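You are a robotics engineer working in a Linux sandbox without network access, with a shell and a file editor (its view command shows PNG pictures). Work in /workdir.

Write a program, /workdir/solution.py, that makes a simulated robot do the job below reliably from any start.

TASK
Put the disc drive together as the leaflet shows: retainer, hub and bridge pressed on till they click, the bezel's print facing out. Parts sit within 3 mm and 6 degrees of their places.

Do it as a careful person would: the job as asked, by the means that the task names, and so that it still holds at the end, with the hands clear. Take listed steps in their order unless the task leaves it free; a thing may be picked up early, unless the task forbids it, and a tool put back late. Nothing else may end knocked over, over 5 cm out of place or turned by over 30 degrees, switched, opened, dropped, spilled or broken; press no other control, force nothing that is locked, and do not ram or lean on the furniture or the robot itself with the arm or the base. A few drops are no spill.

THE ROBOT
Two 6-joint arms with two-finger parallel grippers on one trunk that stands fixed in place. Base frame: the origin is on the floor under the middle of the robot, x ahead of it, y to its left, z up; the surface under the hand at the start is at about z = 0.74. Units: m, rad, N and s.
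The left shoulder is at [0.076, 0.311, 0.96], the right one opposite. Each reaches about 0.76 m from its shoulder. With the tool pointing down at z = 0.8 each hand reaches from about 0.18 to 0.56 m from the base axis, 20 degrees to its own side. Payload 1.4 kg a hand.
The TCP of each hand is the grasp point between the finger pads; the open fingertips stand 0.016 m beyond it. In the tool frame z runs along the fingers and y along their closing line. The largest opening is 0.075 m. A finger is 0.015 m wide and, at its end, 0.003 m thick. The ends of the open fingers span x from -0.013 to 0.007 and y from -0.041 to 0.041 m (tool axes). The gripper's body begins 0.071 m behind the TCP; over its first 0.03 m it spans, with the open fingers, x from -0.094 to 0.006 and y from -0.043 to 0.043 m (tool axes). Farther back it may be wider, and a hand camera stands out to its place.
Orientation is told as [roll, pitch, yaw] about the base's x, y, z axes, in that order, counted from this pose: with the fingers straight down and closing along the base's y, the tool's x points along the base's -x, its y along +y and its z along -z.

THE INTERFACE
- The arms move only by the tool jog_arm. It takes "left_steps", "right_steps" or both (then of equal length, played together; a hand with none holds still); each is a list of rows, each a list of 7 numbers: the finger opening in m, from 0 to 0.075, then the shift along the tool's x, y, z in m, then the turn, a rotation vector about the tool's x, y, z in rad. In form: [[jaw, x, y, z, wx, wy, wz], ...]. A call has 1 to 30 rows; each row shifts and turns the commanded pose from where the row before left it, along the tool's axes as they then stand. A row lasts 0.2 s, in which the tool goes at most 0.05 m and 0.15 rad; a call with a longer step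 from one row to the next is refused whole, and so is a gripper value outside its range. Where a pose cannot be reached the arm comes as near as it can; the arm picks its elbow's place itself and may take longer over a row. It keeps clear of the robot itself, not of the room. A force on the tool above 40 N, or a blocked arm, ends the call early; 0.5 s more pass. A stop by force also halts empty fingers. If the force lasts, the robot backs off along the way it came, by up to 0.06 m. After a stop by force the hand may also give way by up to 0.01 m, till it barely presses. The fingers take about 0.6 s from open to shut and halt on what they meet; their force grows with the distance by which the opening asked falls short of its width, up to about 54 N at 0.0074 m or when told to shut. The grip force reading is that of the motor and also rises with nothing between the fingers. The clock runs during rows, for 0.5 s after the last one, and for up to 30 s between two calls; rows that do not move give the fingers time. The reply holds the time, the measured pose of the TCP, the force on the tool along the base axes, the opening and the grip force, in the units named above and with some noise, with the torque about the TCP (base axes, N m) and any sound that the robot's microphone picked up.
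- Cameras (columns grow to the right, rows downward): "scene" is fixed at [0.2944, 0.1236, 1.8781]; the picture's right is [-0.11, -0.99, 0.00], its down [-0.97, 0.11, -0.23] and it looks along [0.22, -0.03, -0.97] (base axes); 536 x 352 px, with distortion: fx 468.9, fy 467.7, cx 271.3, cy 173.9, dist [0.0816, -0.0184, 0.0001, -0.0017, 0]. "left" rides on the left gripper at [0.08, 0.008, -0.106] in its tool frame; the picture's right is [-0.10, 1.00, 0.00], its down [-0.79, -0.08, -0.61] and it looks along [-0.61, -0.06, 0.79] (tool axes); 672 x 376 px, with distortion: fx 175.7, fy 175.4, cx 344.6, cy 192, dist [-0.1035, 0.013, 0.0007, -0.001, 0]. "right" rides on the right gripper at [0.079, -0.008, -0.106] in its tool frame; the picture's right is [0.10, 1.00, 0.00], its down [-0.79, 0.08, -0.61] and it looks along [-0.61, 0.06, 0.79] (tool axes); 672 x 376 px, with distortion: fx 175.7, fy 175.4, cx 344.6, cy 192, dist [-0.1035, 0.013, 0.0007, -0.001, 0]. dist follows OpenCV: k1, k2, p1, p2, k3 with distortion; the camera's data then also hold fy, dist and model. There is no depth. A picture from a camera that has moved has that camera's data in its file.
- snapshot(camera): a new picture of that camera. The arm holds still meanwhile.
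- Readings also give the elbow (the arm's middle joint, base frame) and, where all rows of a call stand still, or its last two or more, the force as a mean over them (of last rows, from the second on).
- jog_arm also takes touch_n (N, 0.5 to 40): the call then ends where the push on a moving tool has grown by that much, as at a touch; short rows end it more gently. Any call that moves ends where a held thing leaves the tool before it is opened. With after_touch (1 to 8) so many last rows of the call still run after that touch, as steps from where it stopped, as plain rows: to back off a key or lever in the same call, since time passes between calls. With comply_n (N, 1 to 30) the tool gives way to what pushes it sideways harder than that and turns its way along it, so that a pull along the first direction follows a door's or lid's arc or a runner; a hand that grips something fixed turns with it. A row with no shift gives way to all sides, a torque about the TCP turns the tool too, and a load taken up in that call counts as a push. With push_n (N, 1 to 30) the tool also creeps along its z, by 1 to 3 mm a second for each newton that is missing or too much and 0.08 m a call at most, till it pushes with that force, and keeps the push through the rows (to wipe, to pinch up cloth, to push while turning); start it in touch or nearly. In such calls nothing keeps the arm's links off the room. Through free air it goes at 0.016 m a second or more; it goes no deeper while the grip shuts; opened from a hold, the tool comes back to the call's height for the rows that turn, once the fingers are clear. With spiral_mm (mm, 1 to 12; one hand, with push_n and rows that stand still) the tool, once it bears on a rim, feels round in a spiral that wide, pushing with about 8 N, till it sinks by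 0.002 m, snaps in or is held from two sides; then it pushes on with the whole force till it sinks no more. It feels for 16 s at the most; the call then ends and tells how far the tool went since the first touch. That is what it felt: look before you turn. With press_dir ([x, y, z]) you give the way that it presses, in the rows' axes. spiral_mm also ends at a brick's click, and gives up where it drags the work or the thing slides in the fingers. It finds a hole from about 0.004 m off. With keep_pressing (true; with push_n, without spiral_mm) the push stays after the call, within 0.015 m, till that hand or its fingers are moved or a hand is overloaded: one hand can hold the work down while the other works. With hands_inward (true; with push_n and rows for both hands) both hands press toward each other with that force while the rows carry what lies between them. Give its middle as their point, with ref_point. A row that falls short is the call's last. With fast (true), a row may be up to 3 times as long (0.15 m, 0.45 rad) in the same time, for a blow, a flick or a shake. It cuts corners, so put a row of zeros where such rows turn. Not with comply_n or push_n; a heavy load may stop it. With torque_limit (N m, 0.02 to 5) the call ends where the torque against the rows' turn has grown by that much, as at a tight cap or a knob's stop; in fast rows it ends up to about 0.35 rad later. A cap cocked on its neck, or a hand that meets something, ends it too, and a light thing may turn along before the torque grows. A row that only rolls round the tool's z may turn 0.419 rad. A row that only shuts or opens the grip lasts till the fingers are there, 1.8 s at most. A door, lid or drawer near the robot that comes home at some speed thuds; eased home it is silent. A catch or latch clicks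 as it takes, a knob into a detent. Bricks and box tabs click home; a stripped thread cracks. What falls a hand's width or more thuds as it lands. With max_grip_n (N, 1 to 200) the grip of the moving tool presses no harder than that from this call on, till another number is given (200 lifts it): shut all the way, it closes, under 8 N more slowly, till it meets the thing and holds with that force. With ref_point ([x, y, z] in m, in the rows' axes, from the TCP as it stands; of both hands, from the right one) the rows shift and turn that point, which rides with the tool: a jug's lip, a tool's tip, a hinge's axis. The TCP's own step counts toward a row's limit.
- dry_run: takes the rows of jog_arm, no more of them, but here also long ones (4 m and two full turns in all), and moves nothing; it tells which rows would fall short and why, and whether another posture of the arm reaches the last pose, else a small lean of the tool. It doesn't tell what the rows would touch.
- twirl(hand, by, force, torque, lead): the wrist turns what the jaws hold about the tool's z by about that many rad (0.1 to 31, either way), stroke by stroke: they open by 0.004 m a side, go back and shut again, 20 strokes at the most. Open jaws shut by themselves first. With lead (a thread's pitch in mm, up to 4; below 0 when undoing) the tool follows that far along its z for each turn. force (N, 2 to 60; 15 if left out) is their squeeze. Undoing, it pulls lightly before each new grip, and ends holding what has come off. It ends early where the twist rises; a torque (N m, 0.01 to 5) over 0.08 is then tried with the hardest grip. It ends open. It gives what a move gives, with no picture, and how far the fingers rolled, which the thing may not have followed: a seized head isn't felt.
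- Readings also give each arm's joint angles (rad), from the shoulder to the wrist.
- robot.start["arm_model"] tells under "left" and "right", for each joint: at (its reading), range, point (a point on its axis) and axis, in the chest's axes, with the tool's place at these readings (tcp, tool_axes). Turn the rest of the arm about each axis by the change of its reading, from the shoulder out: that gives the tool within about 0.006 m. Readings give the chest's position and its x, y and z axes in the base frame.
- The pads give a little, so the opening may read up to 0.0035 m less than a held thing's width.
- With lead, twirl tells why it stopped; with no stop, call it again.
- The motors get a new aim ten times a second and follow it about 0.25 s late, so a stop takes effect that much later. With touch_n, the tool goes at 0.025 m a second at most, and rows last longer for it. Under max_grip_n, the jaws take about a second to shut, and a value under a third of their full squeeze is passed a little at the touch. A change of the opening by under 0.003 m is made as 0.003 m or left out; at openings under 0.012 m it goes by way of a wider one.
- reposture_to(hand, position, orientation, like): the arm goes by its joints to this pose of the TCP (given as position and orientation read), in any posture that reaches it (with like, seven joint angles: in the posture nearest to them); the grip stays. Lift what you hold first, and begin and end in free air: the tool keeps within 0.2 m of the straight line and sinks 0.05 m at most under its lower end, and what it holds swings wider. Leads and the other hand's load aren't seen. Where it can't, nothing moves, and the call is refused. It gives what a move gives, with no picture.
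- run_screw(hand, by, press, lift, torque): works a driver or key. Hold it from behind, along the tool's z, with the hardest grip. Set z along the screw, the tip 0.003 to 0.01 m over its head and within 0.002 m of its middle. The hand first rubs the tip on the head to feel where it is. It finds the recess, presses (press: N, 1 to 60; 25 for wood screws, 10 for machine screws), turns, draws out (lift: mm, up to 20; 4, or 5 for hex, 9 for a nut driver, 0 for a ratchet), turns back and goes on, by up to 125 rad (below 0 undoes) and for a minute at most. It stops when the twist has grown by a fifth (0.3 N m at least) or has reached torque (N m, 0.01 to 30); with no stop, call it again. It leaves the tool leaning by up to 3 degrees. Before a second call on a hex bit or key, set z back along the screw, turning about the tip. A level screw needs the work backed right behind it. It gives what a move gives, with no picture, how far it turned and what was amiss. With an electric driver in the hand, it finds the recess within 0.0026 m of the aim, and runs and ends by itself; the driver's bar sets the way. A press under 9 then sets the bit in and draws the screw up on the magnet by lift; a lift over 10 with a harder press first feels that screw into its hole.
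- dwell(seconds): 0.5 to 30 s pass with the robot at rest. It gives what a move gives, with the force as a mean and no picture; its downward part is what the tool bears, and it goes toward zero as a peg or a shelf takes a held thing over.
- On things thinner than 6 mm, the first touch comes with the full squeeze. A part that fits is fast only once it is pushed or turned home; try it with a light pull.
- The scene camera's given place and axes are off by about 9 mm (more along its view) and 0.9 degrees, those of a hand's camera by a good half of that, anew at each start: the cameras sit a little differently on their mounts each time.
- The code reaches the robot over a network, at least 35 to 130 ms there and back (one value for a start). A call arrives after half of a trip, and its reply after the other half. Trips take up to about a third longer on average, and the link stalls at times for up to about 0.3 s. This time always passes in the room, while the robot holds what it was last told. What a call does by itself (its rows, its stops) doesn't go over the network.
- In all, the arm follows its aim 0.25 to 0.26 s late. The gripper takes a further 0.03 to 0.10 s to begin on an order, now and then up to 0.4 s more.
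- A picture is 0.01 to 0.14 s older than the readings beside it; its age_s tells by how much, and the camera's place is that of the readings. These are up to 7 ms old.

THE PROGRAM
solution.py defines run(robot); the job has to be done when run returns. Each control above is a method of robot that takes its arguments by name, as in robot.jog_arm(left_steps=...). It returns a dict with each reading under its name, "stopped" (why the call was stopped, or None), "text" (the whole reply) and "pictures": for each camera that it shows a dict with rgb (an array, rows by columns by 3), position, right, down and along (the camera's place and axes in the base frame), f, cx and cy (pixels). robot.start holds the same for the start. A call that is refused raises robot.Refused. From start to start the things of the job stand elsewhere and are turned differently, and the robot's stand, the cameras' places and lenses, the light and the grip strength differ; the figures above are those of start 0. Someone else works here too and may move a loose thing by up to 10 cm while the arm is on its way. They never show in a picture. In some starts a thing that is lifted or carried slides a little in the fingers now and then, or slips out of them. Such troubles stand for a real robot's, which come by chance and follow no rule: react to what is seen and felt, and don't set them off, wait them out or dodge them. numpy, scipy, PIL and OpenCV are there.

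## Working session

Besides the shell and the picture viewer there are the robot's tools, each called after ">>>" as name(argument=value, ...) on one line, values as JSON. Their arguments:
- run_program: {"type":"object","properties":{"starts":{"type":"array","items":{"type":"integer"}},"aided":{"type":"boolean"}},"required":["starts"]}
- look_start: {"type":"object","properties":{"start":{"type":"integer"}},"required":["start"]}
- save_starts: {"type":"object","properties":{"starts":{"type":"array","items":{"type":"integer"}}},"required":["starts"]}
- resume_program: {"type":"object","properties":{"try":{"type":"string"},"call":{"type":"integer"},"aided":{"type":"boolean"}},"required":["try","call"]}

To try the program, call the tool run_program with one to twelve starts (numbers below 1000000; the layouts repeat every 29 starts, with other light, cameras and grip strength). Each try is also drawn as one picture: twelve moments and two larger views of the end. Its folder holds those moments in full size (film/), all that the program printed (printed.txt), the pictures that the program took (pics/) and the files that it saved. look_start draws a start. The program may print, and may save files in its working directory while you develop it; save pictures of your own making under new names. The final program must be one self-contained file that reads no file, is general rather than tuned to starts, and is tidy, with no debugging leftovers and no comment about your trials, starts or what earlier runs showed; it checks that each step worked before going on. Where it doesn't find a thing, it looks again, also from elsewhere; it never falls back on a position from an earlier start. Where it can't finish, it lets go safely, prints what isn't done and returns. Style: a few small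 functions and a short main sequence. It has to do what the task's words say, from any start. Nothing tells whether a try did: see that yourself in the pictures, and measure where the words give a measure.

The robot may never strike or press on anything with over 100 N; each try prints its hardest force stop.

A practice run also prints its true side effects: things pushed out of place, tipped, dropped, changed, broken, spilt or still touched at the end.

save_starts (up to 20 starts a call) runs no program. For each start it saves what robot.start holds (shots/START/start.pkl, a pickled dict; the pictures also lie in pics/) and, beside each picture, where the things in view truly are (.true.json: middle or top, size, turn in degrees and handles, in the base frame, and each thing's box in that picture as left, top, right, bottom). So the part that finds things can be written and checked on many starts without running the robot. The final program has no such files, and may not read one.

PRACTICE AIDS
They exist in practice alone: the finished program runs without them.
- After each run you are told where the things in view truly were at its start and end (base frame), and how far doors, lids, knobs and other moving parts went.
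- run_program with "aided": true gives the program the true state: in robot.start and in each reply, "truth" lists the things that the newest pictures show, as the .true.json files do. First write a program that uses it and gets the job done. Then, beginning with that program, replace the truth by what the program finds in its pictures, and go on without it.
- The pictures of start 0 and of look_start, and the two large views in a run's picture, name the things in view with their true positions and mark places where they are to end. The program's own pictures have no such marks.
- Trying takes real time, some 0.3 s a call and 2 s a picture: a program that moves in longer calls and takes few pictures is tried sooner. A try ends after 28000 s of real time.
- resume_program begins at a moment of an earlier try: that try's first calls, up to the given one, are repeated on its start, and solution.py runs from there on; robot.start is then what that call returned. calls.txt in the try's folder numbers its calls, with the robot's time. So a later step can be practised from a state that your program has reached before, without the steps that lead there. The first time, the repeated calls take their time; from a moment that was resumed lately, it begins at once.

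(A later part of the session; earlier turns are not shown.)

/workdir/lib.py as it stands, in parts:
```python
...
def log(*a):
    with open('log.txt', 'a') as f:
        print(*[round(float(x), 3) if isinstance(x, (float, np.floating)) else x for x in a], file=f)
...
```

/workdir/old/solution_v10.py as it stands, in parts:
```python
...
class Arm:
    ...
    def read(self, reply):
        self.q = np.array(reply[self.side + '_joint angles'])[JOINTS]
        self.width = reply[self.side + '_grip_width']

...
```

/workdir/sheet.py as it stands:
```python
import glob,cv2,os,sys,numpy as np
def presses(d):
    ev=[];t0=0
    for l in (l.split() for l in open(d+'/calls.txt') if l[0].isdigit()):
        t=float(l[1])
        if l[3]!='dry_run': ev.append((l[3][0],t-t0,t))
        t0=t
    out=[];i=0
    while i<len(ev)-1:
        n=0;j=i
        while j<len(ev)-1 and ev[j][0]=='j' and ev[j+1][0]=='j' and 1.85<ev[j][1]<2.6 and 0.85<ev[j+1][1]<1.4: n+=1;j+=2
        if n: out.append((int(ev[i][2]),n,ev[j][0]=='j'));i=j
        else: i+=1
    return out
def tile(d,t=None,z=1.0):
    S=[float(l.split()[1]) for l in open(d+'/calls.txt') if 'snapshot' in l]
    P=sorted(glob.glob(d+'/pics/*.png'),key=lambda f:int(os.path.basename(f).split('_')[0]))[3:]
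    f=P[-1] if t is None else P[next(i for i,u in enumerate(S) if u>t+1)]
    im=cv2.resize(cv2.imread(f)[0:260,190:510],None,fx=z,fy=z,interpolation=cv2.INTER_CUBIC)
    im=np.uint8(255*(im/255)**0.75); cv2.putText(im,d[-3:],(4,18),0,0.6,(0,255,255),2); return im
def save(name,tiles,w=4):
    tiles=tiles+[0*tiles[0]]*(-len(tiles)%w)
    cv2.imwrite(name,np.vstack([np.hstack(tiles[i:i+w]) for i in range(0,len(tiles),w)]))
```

```bash
cd /workdir
python3 - <<'E'
import re
s=open('chk35.py').read()
new='''D = {
447: "340 -4 767 -90|283 31 752|284 6 757|284 -23 762|374 -4 766 -90|345 -5 796|243 -5 758 -90|284 -23 775|345 -4 777|346 -4 791 -90|330 -44 749",
448: "340 -5 768 -90|284 32 752|284 5 757|284 -24 762|374 -6 767 -90|345 -6 797|243 -5 758 -90|284 -24 775||346 -5 792 89|330 35 750",
449: "337 7 767 -90|281 43 752|281 17 757|281 -12 762|371 8 766 -90|343 6 796|239 8 758 -90|281 -12 775|342 8 777|343 7 791 -90|327 -33 749",
450: "337 1 768 -91|282 38 752|281 12 757|281 -17 762|372 0 767 -91|343 2 797|240 4 758 -91|280 -17 775||343 1 792 89|326 -39 750",
451: "343 2 768 -91|288 40 752|288 14 757|287 -15 762|378 2 767 -92|349 2 797|247 5 758 -92|287 -15 775||349 2 792 -91|332 -37 750",
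452: "340 4 768 -87|283 37 752|284 11 757|285 -18 762|375 5 767 -87|345 3 797|243 -1 758 -87|285 -18 775||346 4 792 93|332 -37 750",
453: "335 1 768 -88|279 36 752|279 9 757|280 -20 762|370 2 767 -88|341 1 797|239 -2 758 -88|280 -19 775|341 1 778|341 1 792 -88|326 -39 750",
454: "333 10 768 -88|275 44 752|277 18 757|277 -11 762|367 12 767 -88|339 10 797|236 6 758 -87|277 -11 775|338 11 778|338 10 792 -88|324 -30 750",
455: "340 -5 767 -90|283 31 752|284 5 757|284 -24 762|374 -4 766 -90|346 -5 796|243 -6 758 -90|284 -24 775|345 -4 777|346 -4 791 91|330 -45 749",
456: "336 10 768 -90|280 46 752|280 20 757|280 -9 762|370 10 767 -90|341 11 797|239 9 758 -89|280 -9 775||342 10 792 -90|326 -30 750",
457: "338 6 767 -89|282 41 752|282 15 757|283 -14 762|373 7 766 -89|345 5 796|241 3 758 -89|283 -14 775|344 7 777|344 6 791 91|329 -34 749|418 47 749",
458: "338 0 768 -87|281 34 752|282 8 757|284 -21 762|373 1 767 -87|344 2 797|241 -4 758 -87|283 -21 775|344 0 778|344 1 792 -87|330 -40 750"}
'''
open('chk36.py','w').write(s[:s.index('D = {')]+new+s[s.index('seat = '):])
E
python3 chk36.py | tr '\n' ';'; echo
python3 - <<'E'
from sheet import *
D=sorted(glob.glob('runs/036_start*'));A=[];B=[]
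for d in D:
    p=presses(d); print(d[-3:],' '.join(f"{t}:{n}{'C' if c else '-'}" for t,n,c in p))
    c=[t for i,(t,n,c) in enumerate(p) if c and i>=6]
    A.append(tile(d,c[0]));B.append(tile(d,c[1]))
save('m36.png',A+B,6)
E
```

```text
447 max off 1.4 mm max turn 0.0;448 max off 1.4 mm max turn 1.0;449 max off 1.4 mm max turn 0.0;450 max off 1.3 mm max turn 0.0;451 max off 1.6 mm max turn 1.0;452 max off 1.6 mm max turn 0.0;453 max off 1.6 mm max turn 0.0;454 max off 1.3 mm max turn 1.0;455 max off 1.4 mm max turn 1.0;456 max off 1.4 mm max turn 1.0;457 max off 1.5 mm max turn 0.0;458 max off 1.7 mm max turn 0.0;
447 220:1- 315:1- 365:1- 453:1- 517:1C 671:1- 755:1- 834:1- 871:2C 967:1- 1017:2C 1106:3C 1146:1- 1340:1-
448 220:1- 269:1- 321:1- 383:1- 466:1- 521:1- 571:1- 636:2C 725:1- 766:2C 815:3C 857:1- 966:1-
449 236:1- 288:1- 347:1- 396:1- 449:1- 494:1- 545:1- 595:2C 684:1- 730:1C 806:3C 858:1- 962:1-
450 421:1- 489:1- 552:1- 639:1- 695:1- 924:1- 985:2C 1091:1- 1142:2C 1187:2C 1292:1- 1338:1C 1419:1-
451 281:1- 320:1- 368:1- 424:1- 468:1- 525:1- 568:1- 614:2C 782:1- 824:2C 919:2C 973:1- 1080:1-
452 203:1- 330:1- 389:1- 440:1- 487:1- 530:1- 571:1- 657:2C 707:1- 753:2C 800:2C 848:1- 928:1C 979:1-
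453 256:1- 327:1- 388:1- 440:1- 535:1- 593:1- 632:1- 673:2C 760:1- 805:2C 898:3C 951:1- 1043:1-
454 284:1- 324:1- 371:1- 432:1- 482:1- 535:1- 587:1- 694:2C 770:1- 814:2C 935:3C 1002:1- 1110:1- 1244:1-
455 190:1- 250:1- 345:1- 397:1- 445:1- 488:1- 534:1- 642:2C 678:1C 832:1- 880:2C 934:3C 977:1- 1083:1-
456 269:1- 315:1- 364:1- 418:1- 461:1- 545:1- 595:1- 649:2C 702:1- 786:2C 844:1C 896:1- 934:1C 1089:1- 1232:1-
457 258:1- 305:1- 356:1- 458:1- 503:1- 550:1- 604:1- 750:2C 850:1- 890:2C 988:3C 1040:1- 1088:1- 1227:1-
458 338:1- 389:1- 444:1- 547:1- 597:1- 642:1- 701:1- 740:2C 930:1- 1025:2C 1110:3C 1161:1- 1294:1- 1427:1- 1557:1-
```

View /workdir/m36.png

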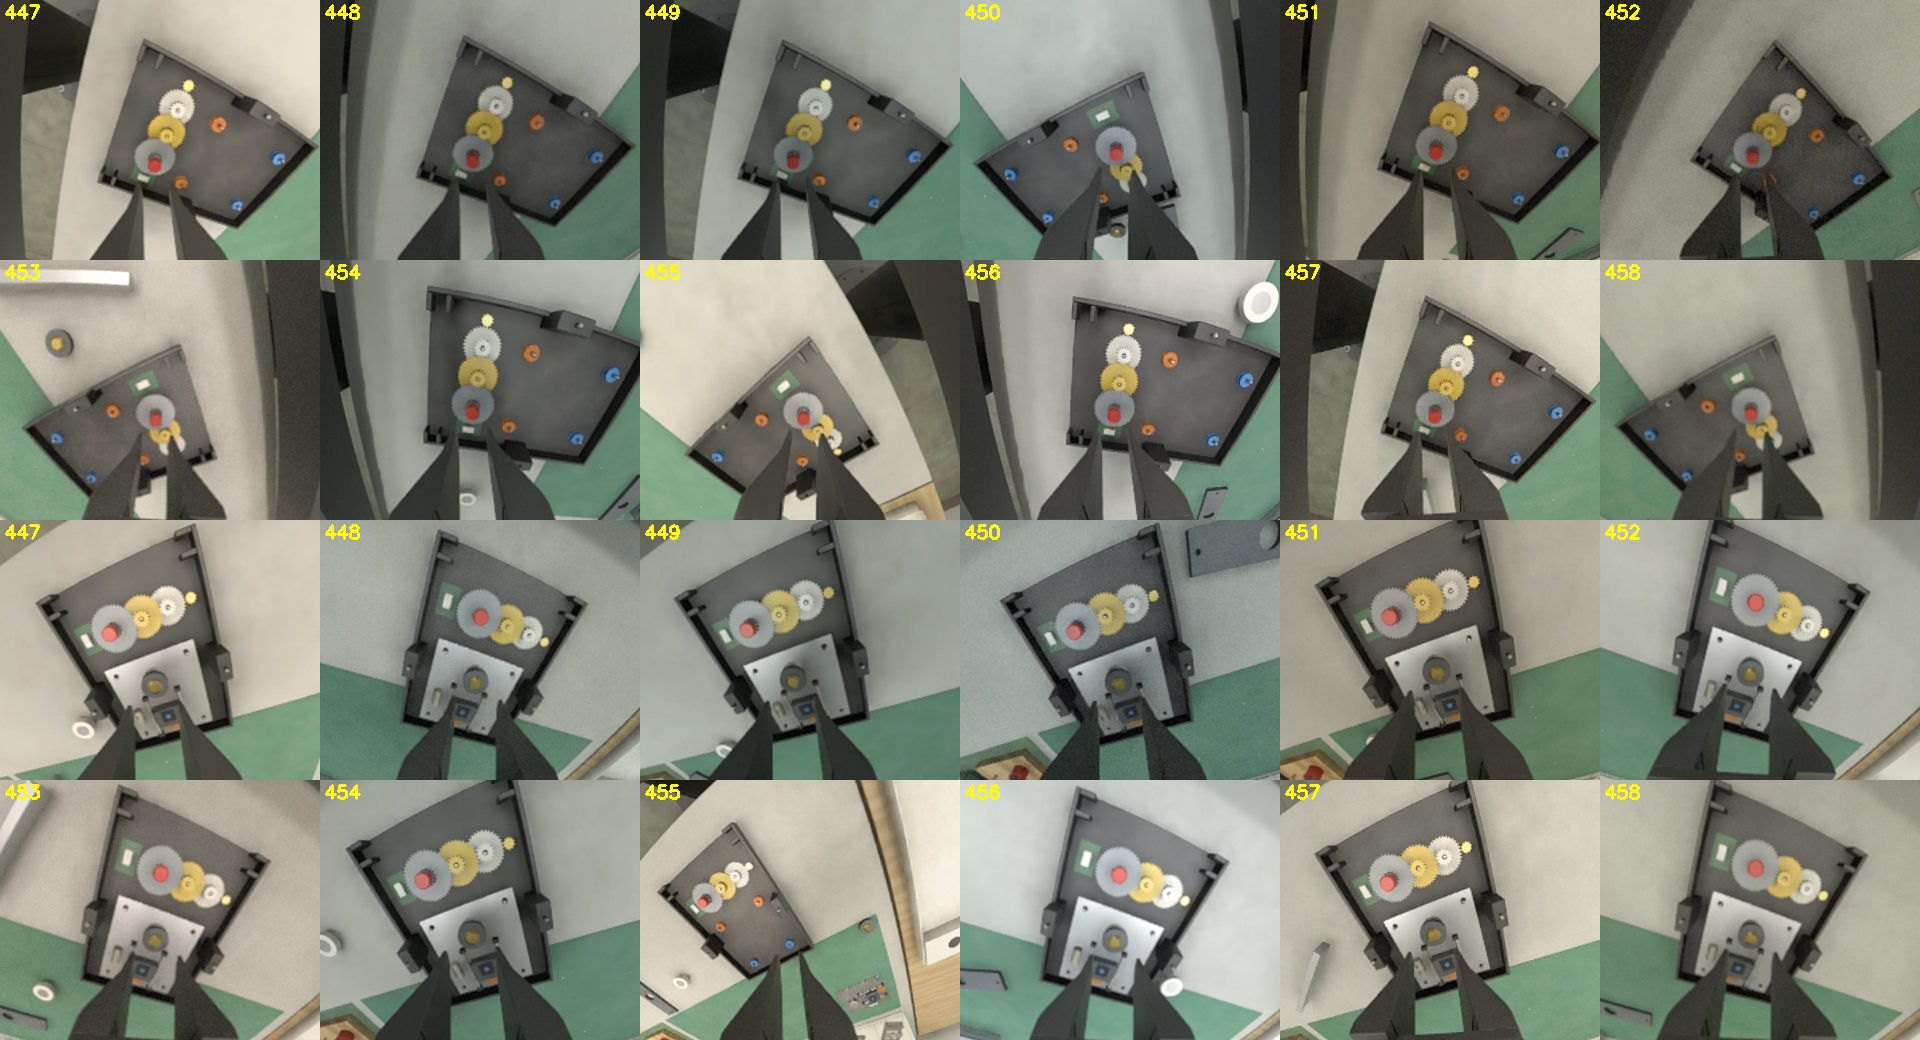

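```bash
cd /workdir && python3 - <<'E'
from sheet import *
T=[]
for d,t in (('035_start435',956),('036_start454',1110),('036_start456',1089),('036_start457',1088),('036_start458',1294),('036_start458',1427)):
    d='runs/'+d
    T+= [tile(d,t-12,1.0),tile(d,t-2,1.0),tile(d,t,1.0)]
    L=[l.split() for l in open(d+'/calls.txt') if l[0].isdigit()]
    print(d[-3:],' '.join(f"{l[3][0]}{l[0]}" for l in L if t-22<float(l[1])<t+5 and l[3]!='dry_run'))
save('m36b.png',T,6)
E
cat exp/e8.py; cat exp/e11.py; grep -v "^[0-9]* [0-9.]* s \(jog_arm\|dry_run\|snapshot\)$" runs/036_start456/calls.txt | head
```

```text
435 j1070 s1071 j1073 s1074 j1076 s1077 j1079 s1080 j1082 s1083 s1084 j1086 s1087 j1089 s1090 j1092 j1094 j1096 s1097
454 j1112 s1113 j1115 s1116 j1118 s1119 j1121 s1122 j1124 s1125 s1126 j1128 s1129 j1131 s1132 j1134 j1136 j1138 s1139
456 j1032 s1033 j1035 j1037 s1038 s1039 j1041 s1042 j1044 s1045 j1047 j1049 j1051 s1052
457 j1072 s1073 j1075 s1076 j1078 s1079 j1081 s1082 j1084 s1085 s1086 j1088 s1089 j1091 s1092 j1094 j1096 j1098 s1099
458 j1288 s1289 j1291 s1292 s1293 j1295 s1296 j1298 s1299 j1301 j1303 j1305 s1306
458 j1379 s1380 j1382 s1383 j1385 s1386 j1388 j1390 s1391 s1392 j1394 s1395 j1397 s1398 j1400 j1402 j1404 s1405
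@recorded
def run(robot):
    cell = Cell(robot, robot.start)
    print(persist(cell, cell.parts[-1]))
    recover(cell)
@recorded
def run(robot):
    st = dict(pickle.load(open('/workdir/shots/20/start.pkl', 'rb')), **robot.dwell(seconds=0.5))
    st['pictures'] = {k: robot.snapshot(camera=k)['pictures'][k] for k in ('left', 'right')}
    cell = Cell(robot, st)
    for part in cell.parts[:-1]: part.in_frame = seats(part)[0]
    cell.frame.pose = BENCH
    cell.frame.holds = [Hold((x, 6, 43), 38, ACROSS, False) for x in (-45, 45)]
    print(persist(cell, cell.parts[-1]))
    recover(cell)
```

View /workdir/m36b.png

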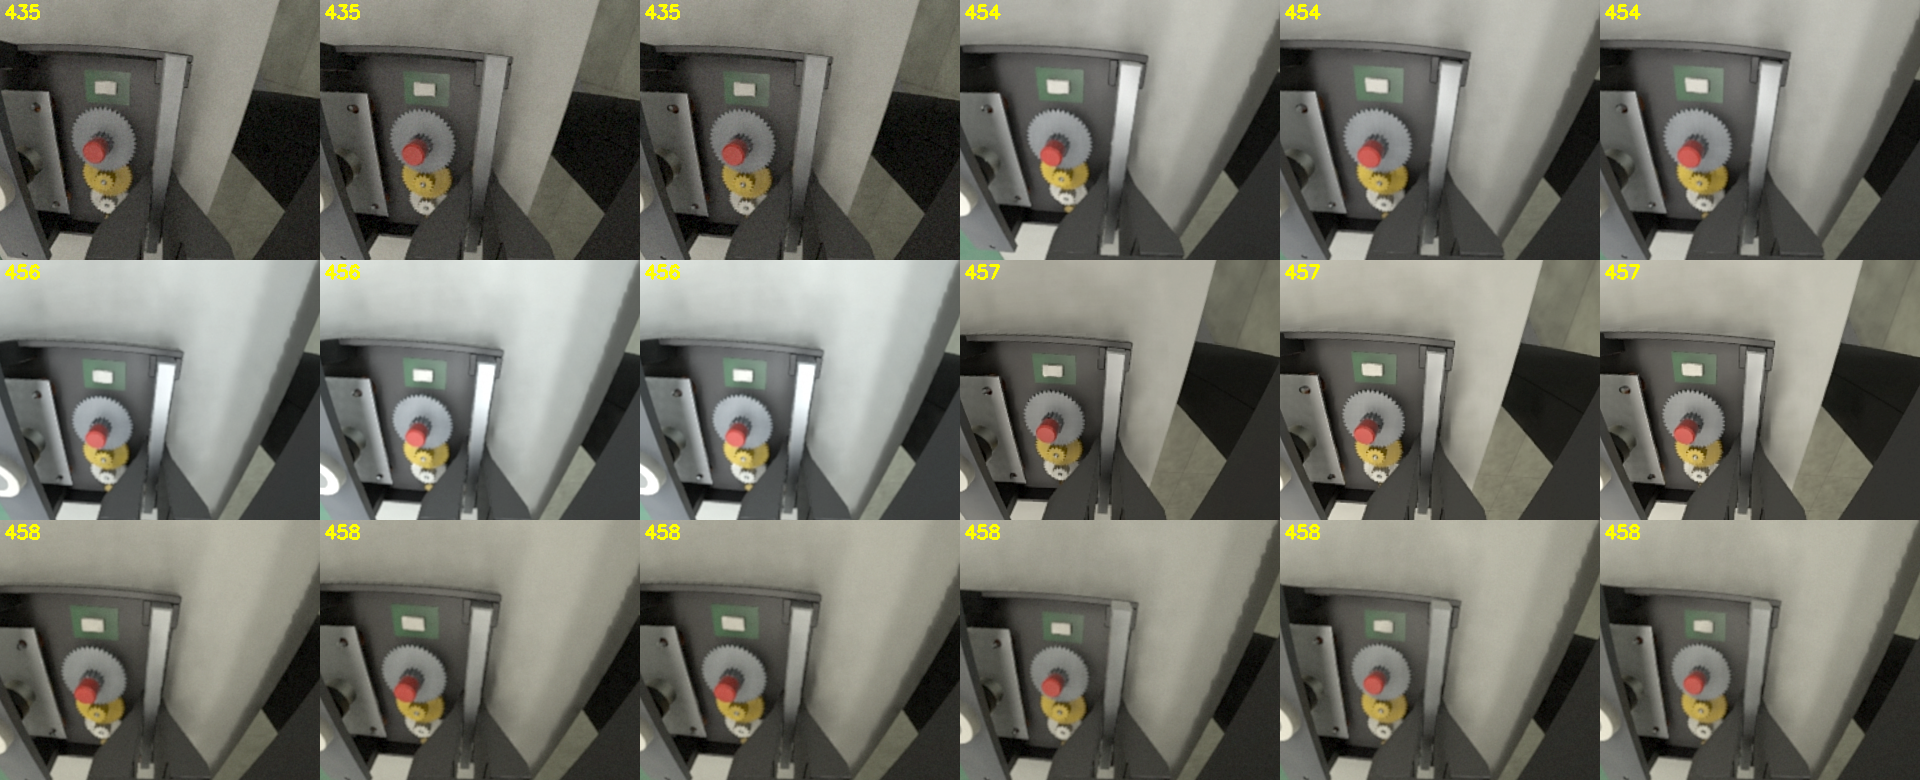

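```bash
cd /workdir && cat lg.sh; grep -l "bezel does not go" runs/0[123]*/printed.txt runs/0[123]*/log* 2>/dev/null | grep -v "03[56]_"; ls runs/032_start430; sed -n 1,75p dev.py | cut -c1-260
```

```text
#!/bin/bash
# lg.sh run_start pattern_from [n] : log from the first match on, without nudges
awk -v p="$2" '$0~p{f=1} f' runs/$1/log.txt | grep -v "nudge\|moved" | sed -E 's/^ +look ([0-9]+) call ([0-9]+) t [0-9.]+ (.)[a-z]+ q False.*/L\1c\2/; s/^ +look ([0-9]+) call ([0-9]+) t [0-9.]+ (.)[a-z]+ (q [0-9.]+ odd [0-9]+).*/L\1c\2 \4/; s/ +/ /g; s/([0-9]\.[0-9])[0-9]([] ])/\1\2/g' | awk '/^L[0-9]/{printf "%s",$0;next}1' | head -${3:-40} | cut -c1-${4:-170}
runs/030_start140/printed.txt
runs/030_start53/printed.txt
runs/032_start344/printed.txt
runs/032_start368/printed.txt
runs/032_start373/printed.txt
runs/030_start140/log.txt
runs/030_start53/log.txt
runs/032_start344/log.txt
runs/032_start368/log.txt
runs/032_start373/log.txt
calls.txt
film
film.png
log.txt
pics
plays.pkl
printed.txt
rec.pkl
solution.py
import pickle, time, os, traceback
np.set_printoptions(precision=2, suppress=True, linewidth=200)
def tilt_of(T):
    return np.arccos(np.clip(T[2, 2], -1, 1))
def wrap(angle):
    return (angle + np.pi) % (2 * np.pi) - np.pi
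def log(*a):
    with open('log.txt', 'a') as f:
        print(*[round(float(x), 3) if isinstance(x, (float, np.floating)) else x for x in a], file=f)
def overlay(view, z=2, crop=None, g=0.6, at=None):
    im = cv2.resize((255 * (view.rgb[..., ::-1] / 255.) ** g).astype(np.uint8), None, fx=z, fy=z, interpolation=cv2.INTER_CUBIC)
    dbgs = [d for d in getattr(view, 'shown', []) if d]
    for d in dbgs:
        for p, l in zip(d['uv'], d['l']):
            cv2.circle(im, tuple((((p + .5) * z - .5) * 16).round().astype(int)), 12, (0, 255, 0) if l > 0.3 else (0, 0, 255), -1, cv2.LINE_AA, 4)
    if crop:
        if at is None:
            uv = dbgs[-1]['uv']; at = (uv.min(0) + uv.max(0)) / 2
        im = cv2.getRectSubPix(im, crop, tuple(float(round(a * z)) + .5 for a in at))
    return np.ascontiguousarray(im[::-1, ::-1])
def true_pose(t):
    return flat(*t['centre'][:2], t['foot_top_z'][0], np.radians(t['yaw']))
REC = []; TRUTH = {}; CALLS = [0]
PLAYS = []
def heard(arm, reply, aims):
    PLAYS.append((arm.side, np.array(aims), arm.q, arm.force, arm.width, len(REC))); CALLS[0] += 1
    CALLS[0] += 1; TRUTH['clock'] = reply['clock']
    odd = [l for l in reply['text'].split('\n') if not l.startswith(('left', 'right', 'chest', 'clock', 'stops so'))]
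    if odd or reply['stopped']: log('  !!', reply['clock'], reply['stopped'], odd)
def record(cell, arm, view):
    CALLS[0] += 1
    for t in view.truth or []:
        if t['name'] == 'drive frame': TRUTH['frame'] = t
    view.n = len(REC)
    REC.append(dict(side=arm.side, q=arm.q, pose=view.pose, width=arm.width, mount=arm.mount, truth=view.truth, tf=TRUTH.get('frame'), quality=view.quality, error=arm.error,
                    parts=[(p.pose, p.in_frame, p.in_hand if arm.held is p else None) for p in [cell.frame] + cell.parts]))
    log('    look', view.n, 'call', CALLS[0], 't', TRUTH.get('clock'), arm.side, 'q', view.quality, 'odd', round(getattr(view, 'odd', 0)), 'slack', (unstep(arm.slack) * 1e3).round(1))
def truth_of(truth, part, near):
    ts = [t for t in truth or [] if t['name'].endswith(part.name)]
    return min(ts, key=lambda t: norm(t['centre'] - near[:3, 3])) if ts else None
def versus(cell, view, part, T):
    t = truth_of(view.truth, part, T)
    if not t or 'frame' not in TRUTH: return ''
    mine = apply(inv(cell.frame.pose) @ T, (0, 0, t['size'][2] / 2)); true = apply(inv(true_pose(TRUTH['frame'])), t['centre'])
    return f"err {((mine - true) * 1e3).round(1)} true-seat {((true - [0, 0, t['size'][2] / 2]) * 1e3 - part.seat).round(1)} tilt {t['tilt']}"
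def tilted(view, part):
    t = truth_of(view.truth, part, part.pose)
    return f"tilt {t['tilt']}" if t else ''
def surveyed(cell, views):
    log('SURVEY', [round(float(v.quality), 2) for v in views], *[f"{p.name[:3]} {getattr(p, 'score', 0):.2f} {p.pose[0, 3]:.3f},{p.pose[1, 3]:.3f},{np.degrees(yaw_of(p.pose)):.0f};" for p in [cell.frame] + cell.loose()])
def recorded(main):
    def run(robot):
        try: main(robot)
        finally: pickle.dump(REC, open('rec.pkl', 'wb')); pickle.dump(PLAYS, open('plays.pkl', 'wb'))
    return run
run = recorded(run)
```

```bash
cd /workdir && for r in 032_start344 032_start368 032_start373; do echo == $r; grep -m1 -B32 "bezel does not go" runs/$r/log.txt | grep -v "nudge\|moved\|^    look" | sed -E 's/ +/ /g' | cut -c1-170 | tail -15; done; grep -n "DEV" src/i_handle.py | cut -c1-220
```

```text
== 032_start344
 hold 0.236 [ 0. 0. -0. 0. 0. -0.] hole [0. 0.] err [0.5 0.1 1.8] true-seat [-3.7 1. 23. ] tilt 2
 line_up 6 height 7.788 off [ 0.73 0.94 -0.13 3.5 -3.5 -1.33]
 hold 0.405 [-0.06 -0.1 -0.02 1.42 0.39 0.44] hole [0. 0.] err [0.2 0.5 2. ] true-seat [-3.7 2. 23. ] tilt 2
 line_up 7 height 7.931 off [-0.68 0.69 -0.17 3.39 3.6 -1.71]
 sink 14.931 short 1.481 [ 0. 39. 0. -7. 0. 0.]
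 hold 0.378 [-0.71 -0.41 -0.09 -7.75 17.89 -0.51] hole [0. 0.] err [-1. 0.1 2.4] true-seat [ 1.3 -0. 10. ] tilt 2
 SUNK 1 4.619 [ 0.46 -0.06 12.36 -9. -9.82 -1.6 ]
 hold 0.365 [-0.72 -0.44 -0.14 -7.94 19.66 -0.55] hole [0. 0.] err [-1. 0. 2.1] true-seat [ 1.3 -0. 10. ] tilt 2
 hold 0.297 [-1.35 -0.46 -0.12 -3.23 43.64 -0.54] hole [0. 0.] err [-0.9 -0.3 3.4] true-seat [ 0.3 -0. 1. ] tilt 2
 hold 0.305 [-0.91 -0.49 -0.23 -3.62 31.4 -0.27] hole [0. 0.] err [-1.3 -0.1 2.9] true-seat [ 0.3 -0. 2. ] tilt 2
 press 3 [1.7 3.9 6.4] [ 0.16 -0.05 -0.83 1.36 2.67 -2.05] 1
 hold 0.331 [-0.66 -0.38 -0.19 -0.59 30.02 0.08] hole [0. 0.] err [-0.4 -0.1 2.5] true-seat [-0.7 -0. 2. ] tilt 2
 HOME 0 4.769
 hold 0.326 [-0.63 -0.46 -0.21 -1.47 28.59 1.33] hole [0. 0.] err [-0.4 -0.2 2.7] true-seat [-0.7 -0. 2. ] tilt 2
TROUBLE the bezel does not go home ['persist', 'mount', 'seat_part', 'push_home']
== 032_start368
 hold 0.256 [ 0.05 -0.03 -0.04 -1.24 -1.28 -0.05] hole [0. 0.] err [-4.3 0.6 6.1] true-seat [ 3. -0. 11.] tilt 10
 line_up 0 height 0.411 off [-1.51 -1.13 0.3 -3.94 6.71 -2.07]
 hold 0.263 [ 0.12 0.01 -0.03 -0.86 -3.11 -0.65] hole [0. 0.] err [-3.9 -0.2 6.7] true-seat [ 2. 1. 12.] tilt 9
 line_up 1 height 1.865 off [-1.41 -0.93 0.22 -3.1 6.43 -1.72]
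 hold 0.276 [ 0.15 0.12 -0.02 -0.61 -3.83 -2.66] hole [0. 0.] err [-3.9 0.5 6.5] true-seat [ 2. -0. 17.] tilt 9
 line_up 2 height 5.943 off [-0.08 1.37 -0.51 6.08 1.65 0.67]
 hold 0.279 [ 0.17 0.12 -0. -0.78 -5.07 -2.69] hole [0. 0.] err [-4.3 0.5 6.4] true-seat [ 2. -0. 17.] tilt 9
 line_up 3 height 6.034 off [-0.03 1.02 -0.37 4.48 1.25 0.96]
 hold 0.265 [ 0.12 0.17 -0. 0.21 -3.34 -3.1 ] hole [0. 0.] err [-3.6 0.5 6. ] true-seat [-0. -0. 17.] tilt 9
 line_up 4 height 6.075 off [-0. -0.45 0.16 -2.02 0.41 1.73]
 sink 13.075 short 6.029 [ 0. 20. 0. -9. 2. 0.]
 sink 8.0 short 7.854 [ 2. 0. 0. -2. 0. 0.]
 hold 0.269 [ 0.08 0.1 -0.02 -0.73 1.39 -3.04] hole [0. 0.] err [-4. 0.6 6.5] true-seat [ 1. -0. 10.] tilt 9
 SUNK 9 0.595 [-3.28 0.82 16.51 14.66 21.56 -1.81]
TROUBLE the bezel does not go on ['persist', 'mount', 'seat_part']
== 032_start373
 hold 0.269 [-0.37 0.34 -0.09 -6.17 47.44 -7.68] hole [0. 0.] err [-0.1 0.7 0.1] true-seat [-3.7 1. 22. ] tilt 3
 line_up 4 height 5.363 off [-0.39 -0.94 0.2 -3.76 1.44 0.01]
 hold 0.253 [-0.38 0.43 -0.14 -3.01 47.46 -7.38] hole [0. 0.] err [ 0.2 0.1 -0.8] true-seat [-2.7 1. 23. ] tilt 3
 line_up 5 height 5.212 off [ 0.11 0.4 -0.09 1.65 -0.34 -0.16]
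 sink 12.212 short 1.314 [-2. 33. 0. -4. 7. 0.]
 hold 0.285 [-0.32 0.35 -0.13 -0.03 44.52 -3.56] hole [0. 0.] err [-0.5 0.8 -0.5] true-seat [ 2.3 -0.1 12. ] tilt 5
 SUNK 0 5.456 [ 2.27 0.9 11.5 11.68 -35.15 1.41]
 hold 0.28 [-0.33 0.37 -0.14 1.01 45.1 -3.61] hole [0. 0.] err [-0.5 0.8 -0.5] true-seat [ 2.3 -0.1 12. ] tilt 5
 hold 0.261 [ 0.53 0.26 -0.05 2.89 20.69 -5.08] hole [0. 0.] err [ 0.1 0.8 -0.5] true-seat [ 2.3 -0.1 9. ] tilt 7
 hold 0.239 [ 0.7 -0.04 0.05 2.26 15.89 0.32] hole [0. 0.] err [ 1.4 0.4 -1.1] true-seat [ 1.3 -0. 9. ] tilt 8
 press 3 [1.5 4.1 7.5] [-0.19 -0.98 -0.5 -4.49 -0.02 -1.91] 2
 hold 0.265 [ 0.77 -0.03 0.15 1.07 14.38 0.7 ] hole [0. 0.] err [ 1.7 0.6 -0.6] true-seat [ 1.3 -0. 9. ] tilt 8
 HOME 0 8.764
 hold 0.263 [ 0.73 -0.01 0.14 1.7 15.75 0.13] hole [0. 0.] err [ 1.6 0.6 -0.7] true-seat [ 1.3 -0. 9. ] tilt 8
TROUBLE the bezel does not go home ['persist', 'mount', 'seat_part', 'push_home']
41:        log('  spot', part.name, quality, unstep(inv(part.pose) @ T) * 1e3, 'z', (part.pose[2, 3] - TABLE) * 1e3, tilted(view, part))  # DEV
53:        log('  touched', miss * 1e3, 'z', (self.part.pose[2, 3] + miss - TABLE) * 1e3, 'r', norm((self.grasp.arm.tool[:3, 3] - self.grasp.arm.pivots[0])[:2]), np.sqrt(np.diag(self.cov)) * 1e3)  # DEV
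80:        log('  around', off * 1e3)  # DEV
97:    log('  gripped', arm.width * 1e3, grasp.hold.width, 'at', part.in_hand[:3, 3] * 1e3, (apply(arm.tool - tool, TIP)) * 1e3)  # DEV
113:        log('  SLID', score, rival, unstep(inv(arm.tool @ part.gripped) @ elsewhere) * 1e3)  # DEV
115:    T1 = T  # DEV
117:    log('  hold', score, unstep(inv(arm.tool @ part.gripped) @ T) * 1e3, 'hole', (inv(arm.tool) @ T - inv(arm.tool) @ T1)[:2, 3] * 1e3, versus(cell, view, part, T))  # DEV
145:        log(' SUNK', attempt, sunk() * 1e3, unstep(inv(cell.frame.pose @ seat) @ arm.tool @ part.in_hand) * 1e3)  # DEV
169:    log(' HOME', arm.clicks - clicks, left() * 1e3)  # DEV
186:    log('  PUT', cost, place[:2, 3])  # DEV
```

```bash
cd /workdir && python3 - <<'E'
import glob,re,collections
c=collections.Counter()
for f in sorted(glob.glob('runs/0[123]*/log.txt')):
    last=None
    for l in open(f):
        if l.startswith('  press'): last=l.split()[1]
        if l.startswith(' HOME') and last not in (None,'3'):
            c[(last,l.split()[1])]+=1
            if l.split()[1]=='0': print(f,last,l.strip())
print(sorted(c.items()))
L=[l.split() for l in open('runs/036_start456/calls.txt') if l[0].isdigit()]
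t0=0;o=[]
for l in L:
    t=float(l[1])
    if 830<t<856 and l[3]!='dry_run': o.append(f"{l[3][0]}{l[0]}:{t-t0:.1f}")
    t0=t
print(*o)
E
```

```text
runs/014_start4/log.txt 24 HOME 0 24.401
runs/014_start4/log.txt 24 HOME 0 24.778
runs/014_start4/log.txt 24 HOME 0 24.755
runs/014_start4/log.txt 24 HOME 0 25.647
runs/017_start119/log.txt 29 HOME 0 -0.369
runs/017_start121/log.txt 29 HOME 0 -1.565
runs/017_start121/log.txt 29 HOME 0 2.73
runs/032_start368/log.txt 29 HOME 0 -0.025
[(('10', '1'), 8), (('16', '1'), 130), (('23', '1'), 23), (('24', '0'), 4), (('24', '1'), 2), (('29', '0'), 4)]
j820:1.4 s821:0.2 j823:1.4 s824:0.1 j826:1.5 s827:0.1 j829:1.6 j831:1.7 s832:0.2 s833:0.5 j835:2.1 j837:1.1 j839:1.4 j841:2.1 s842:0.1 j844:2.8
```

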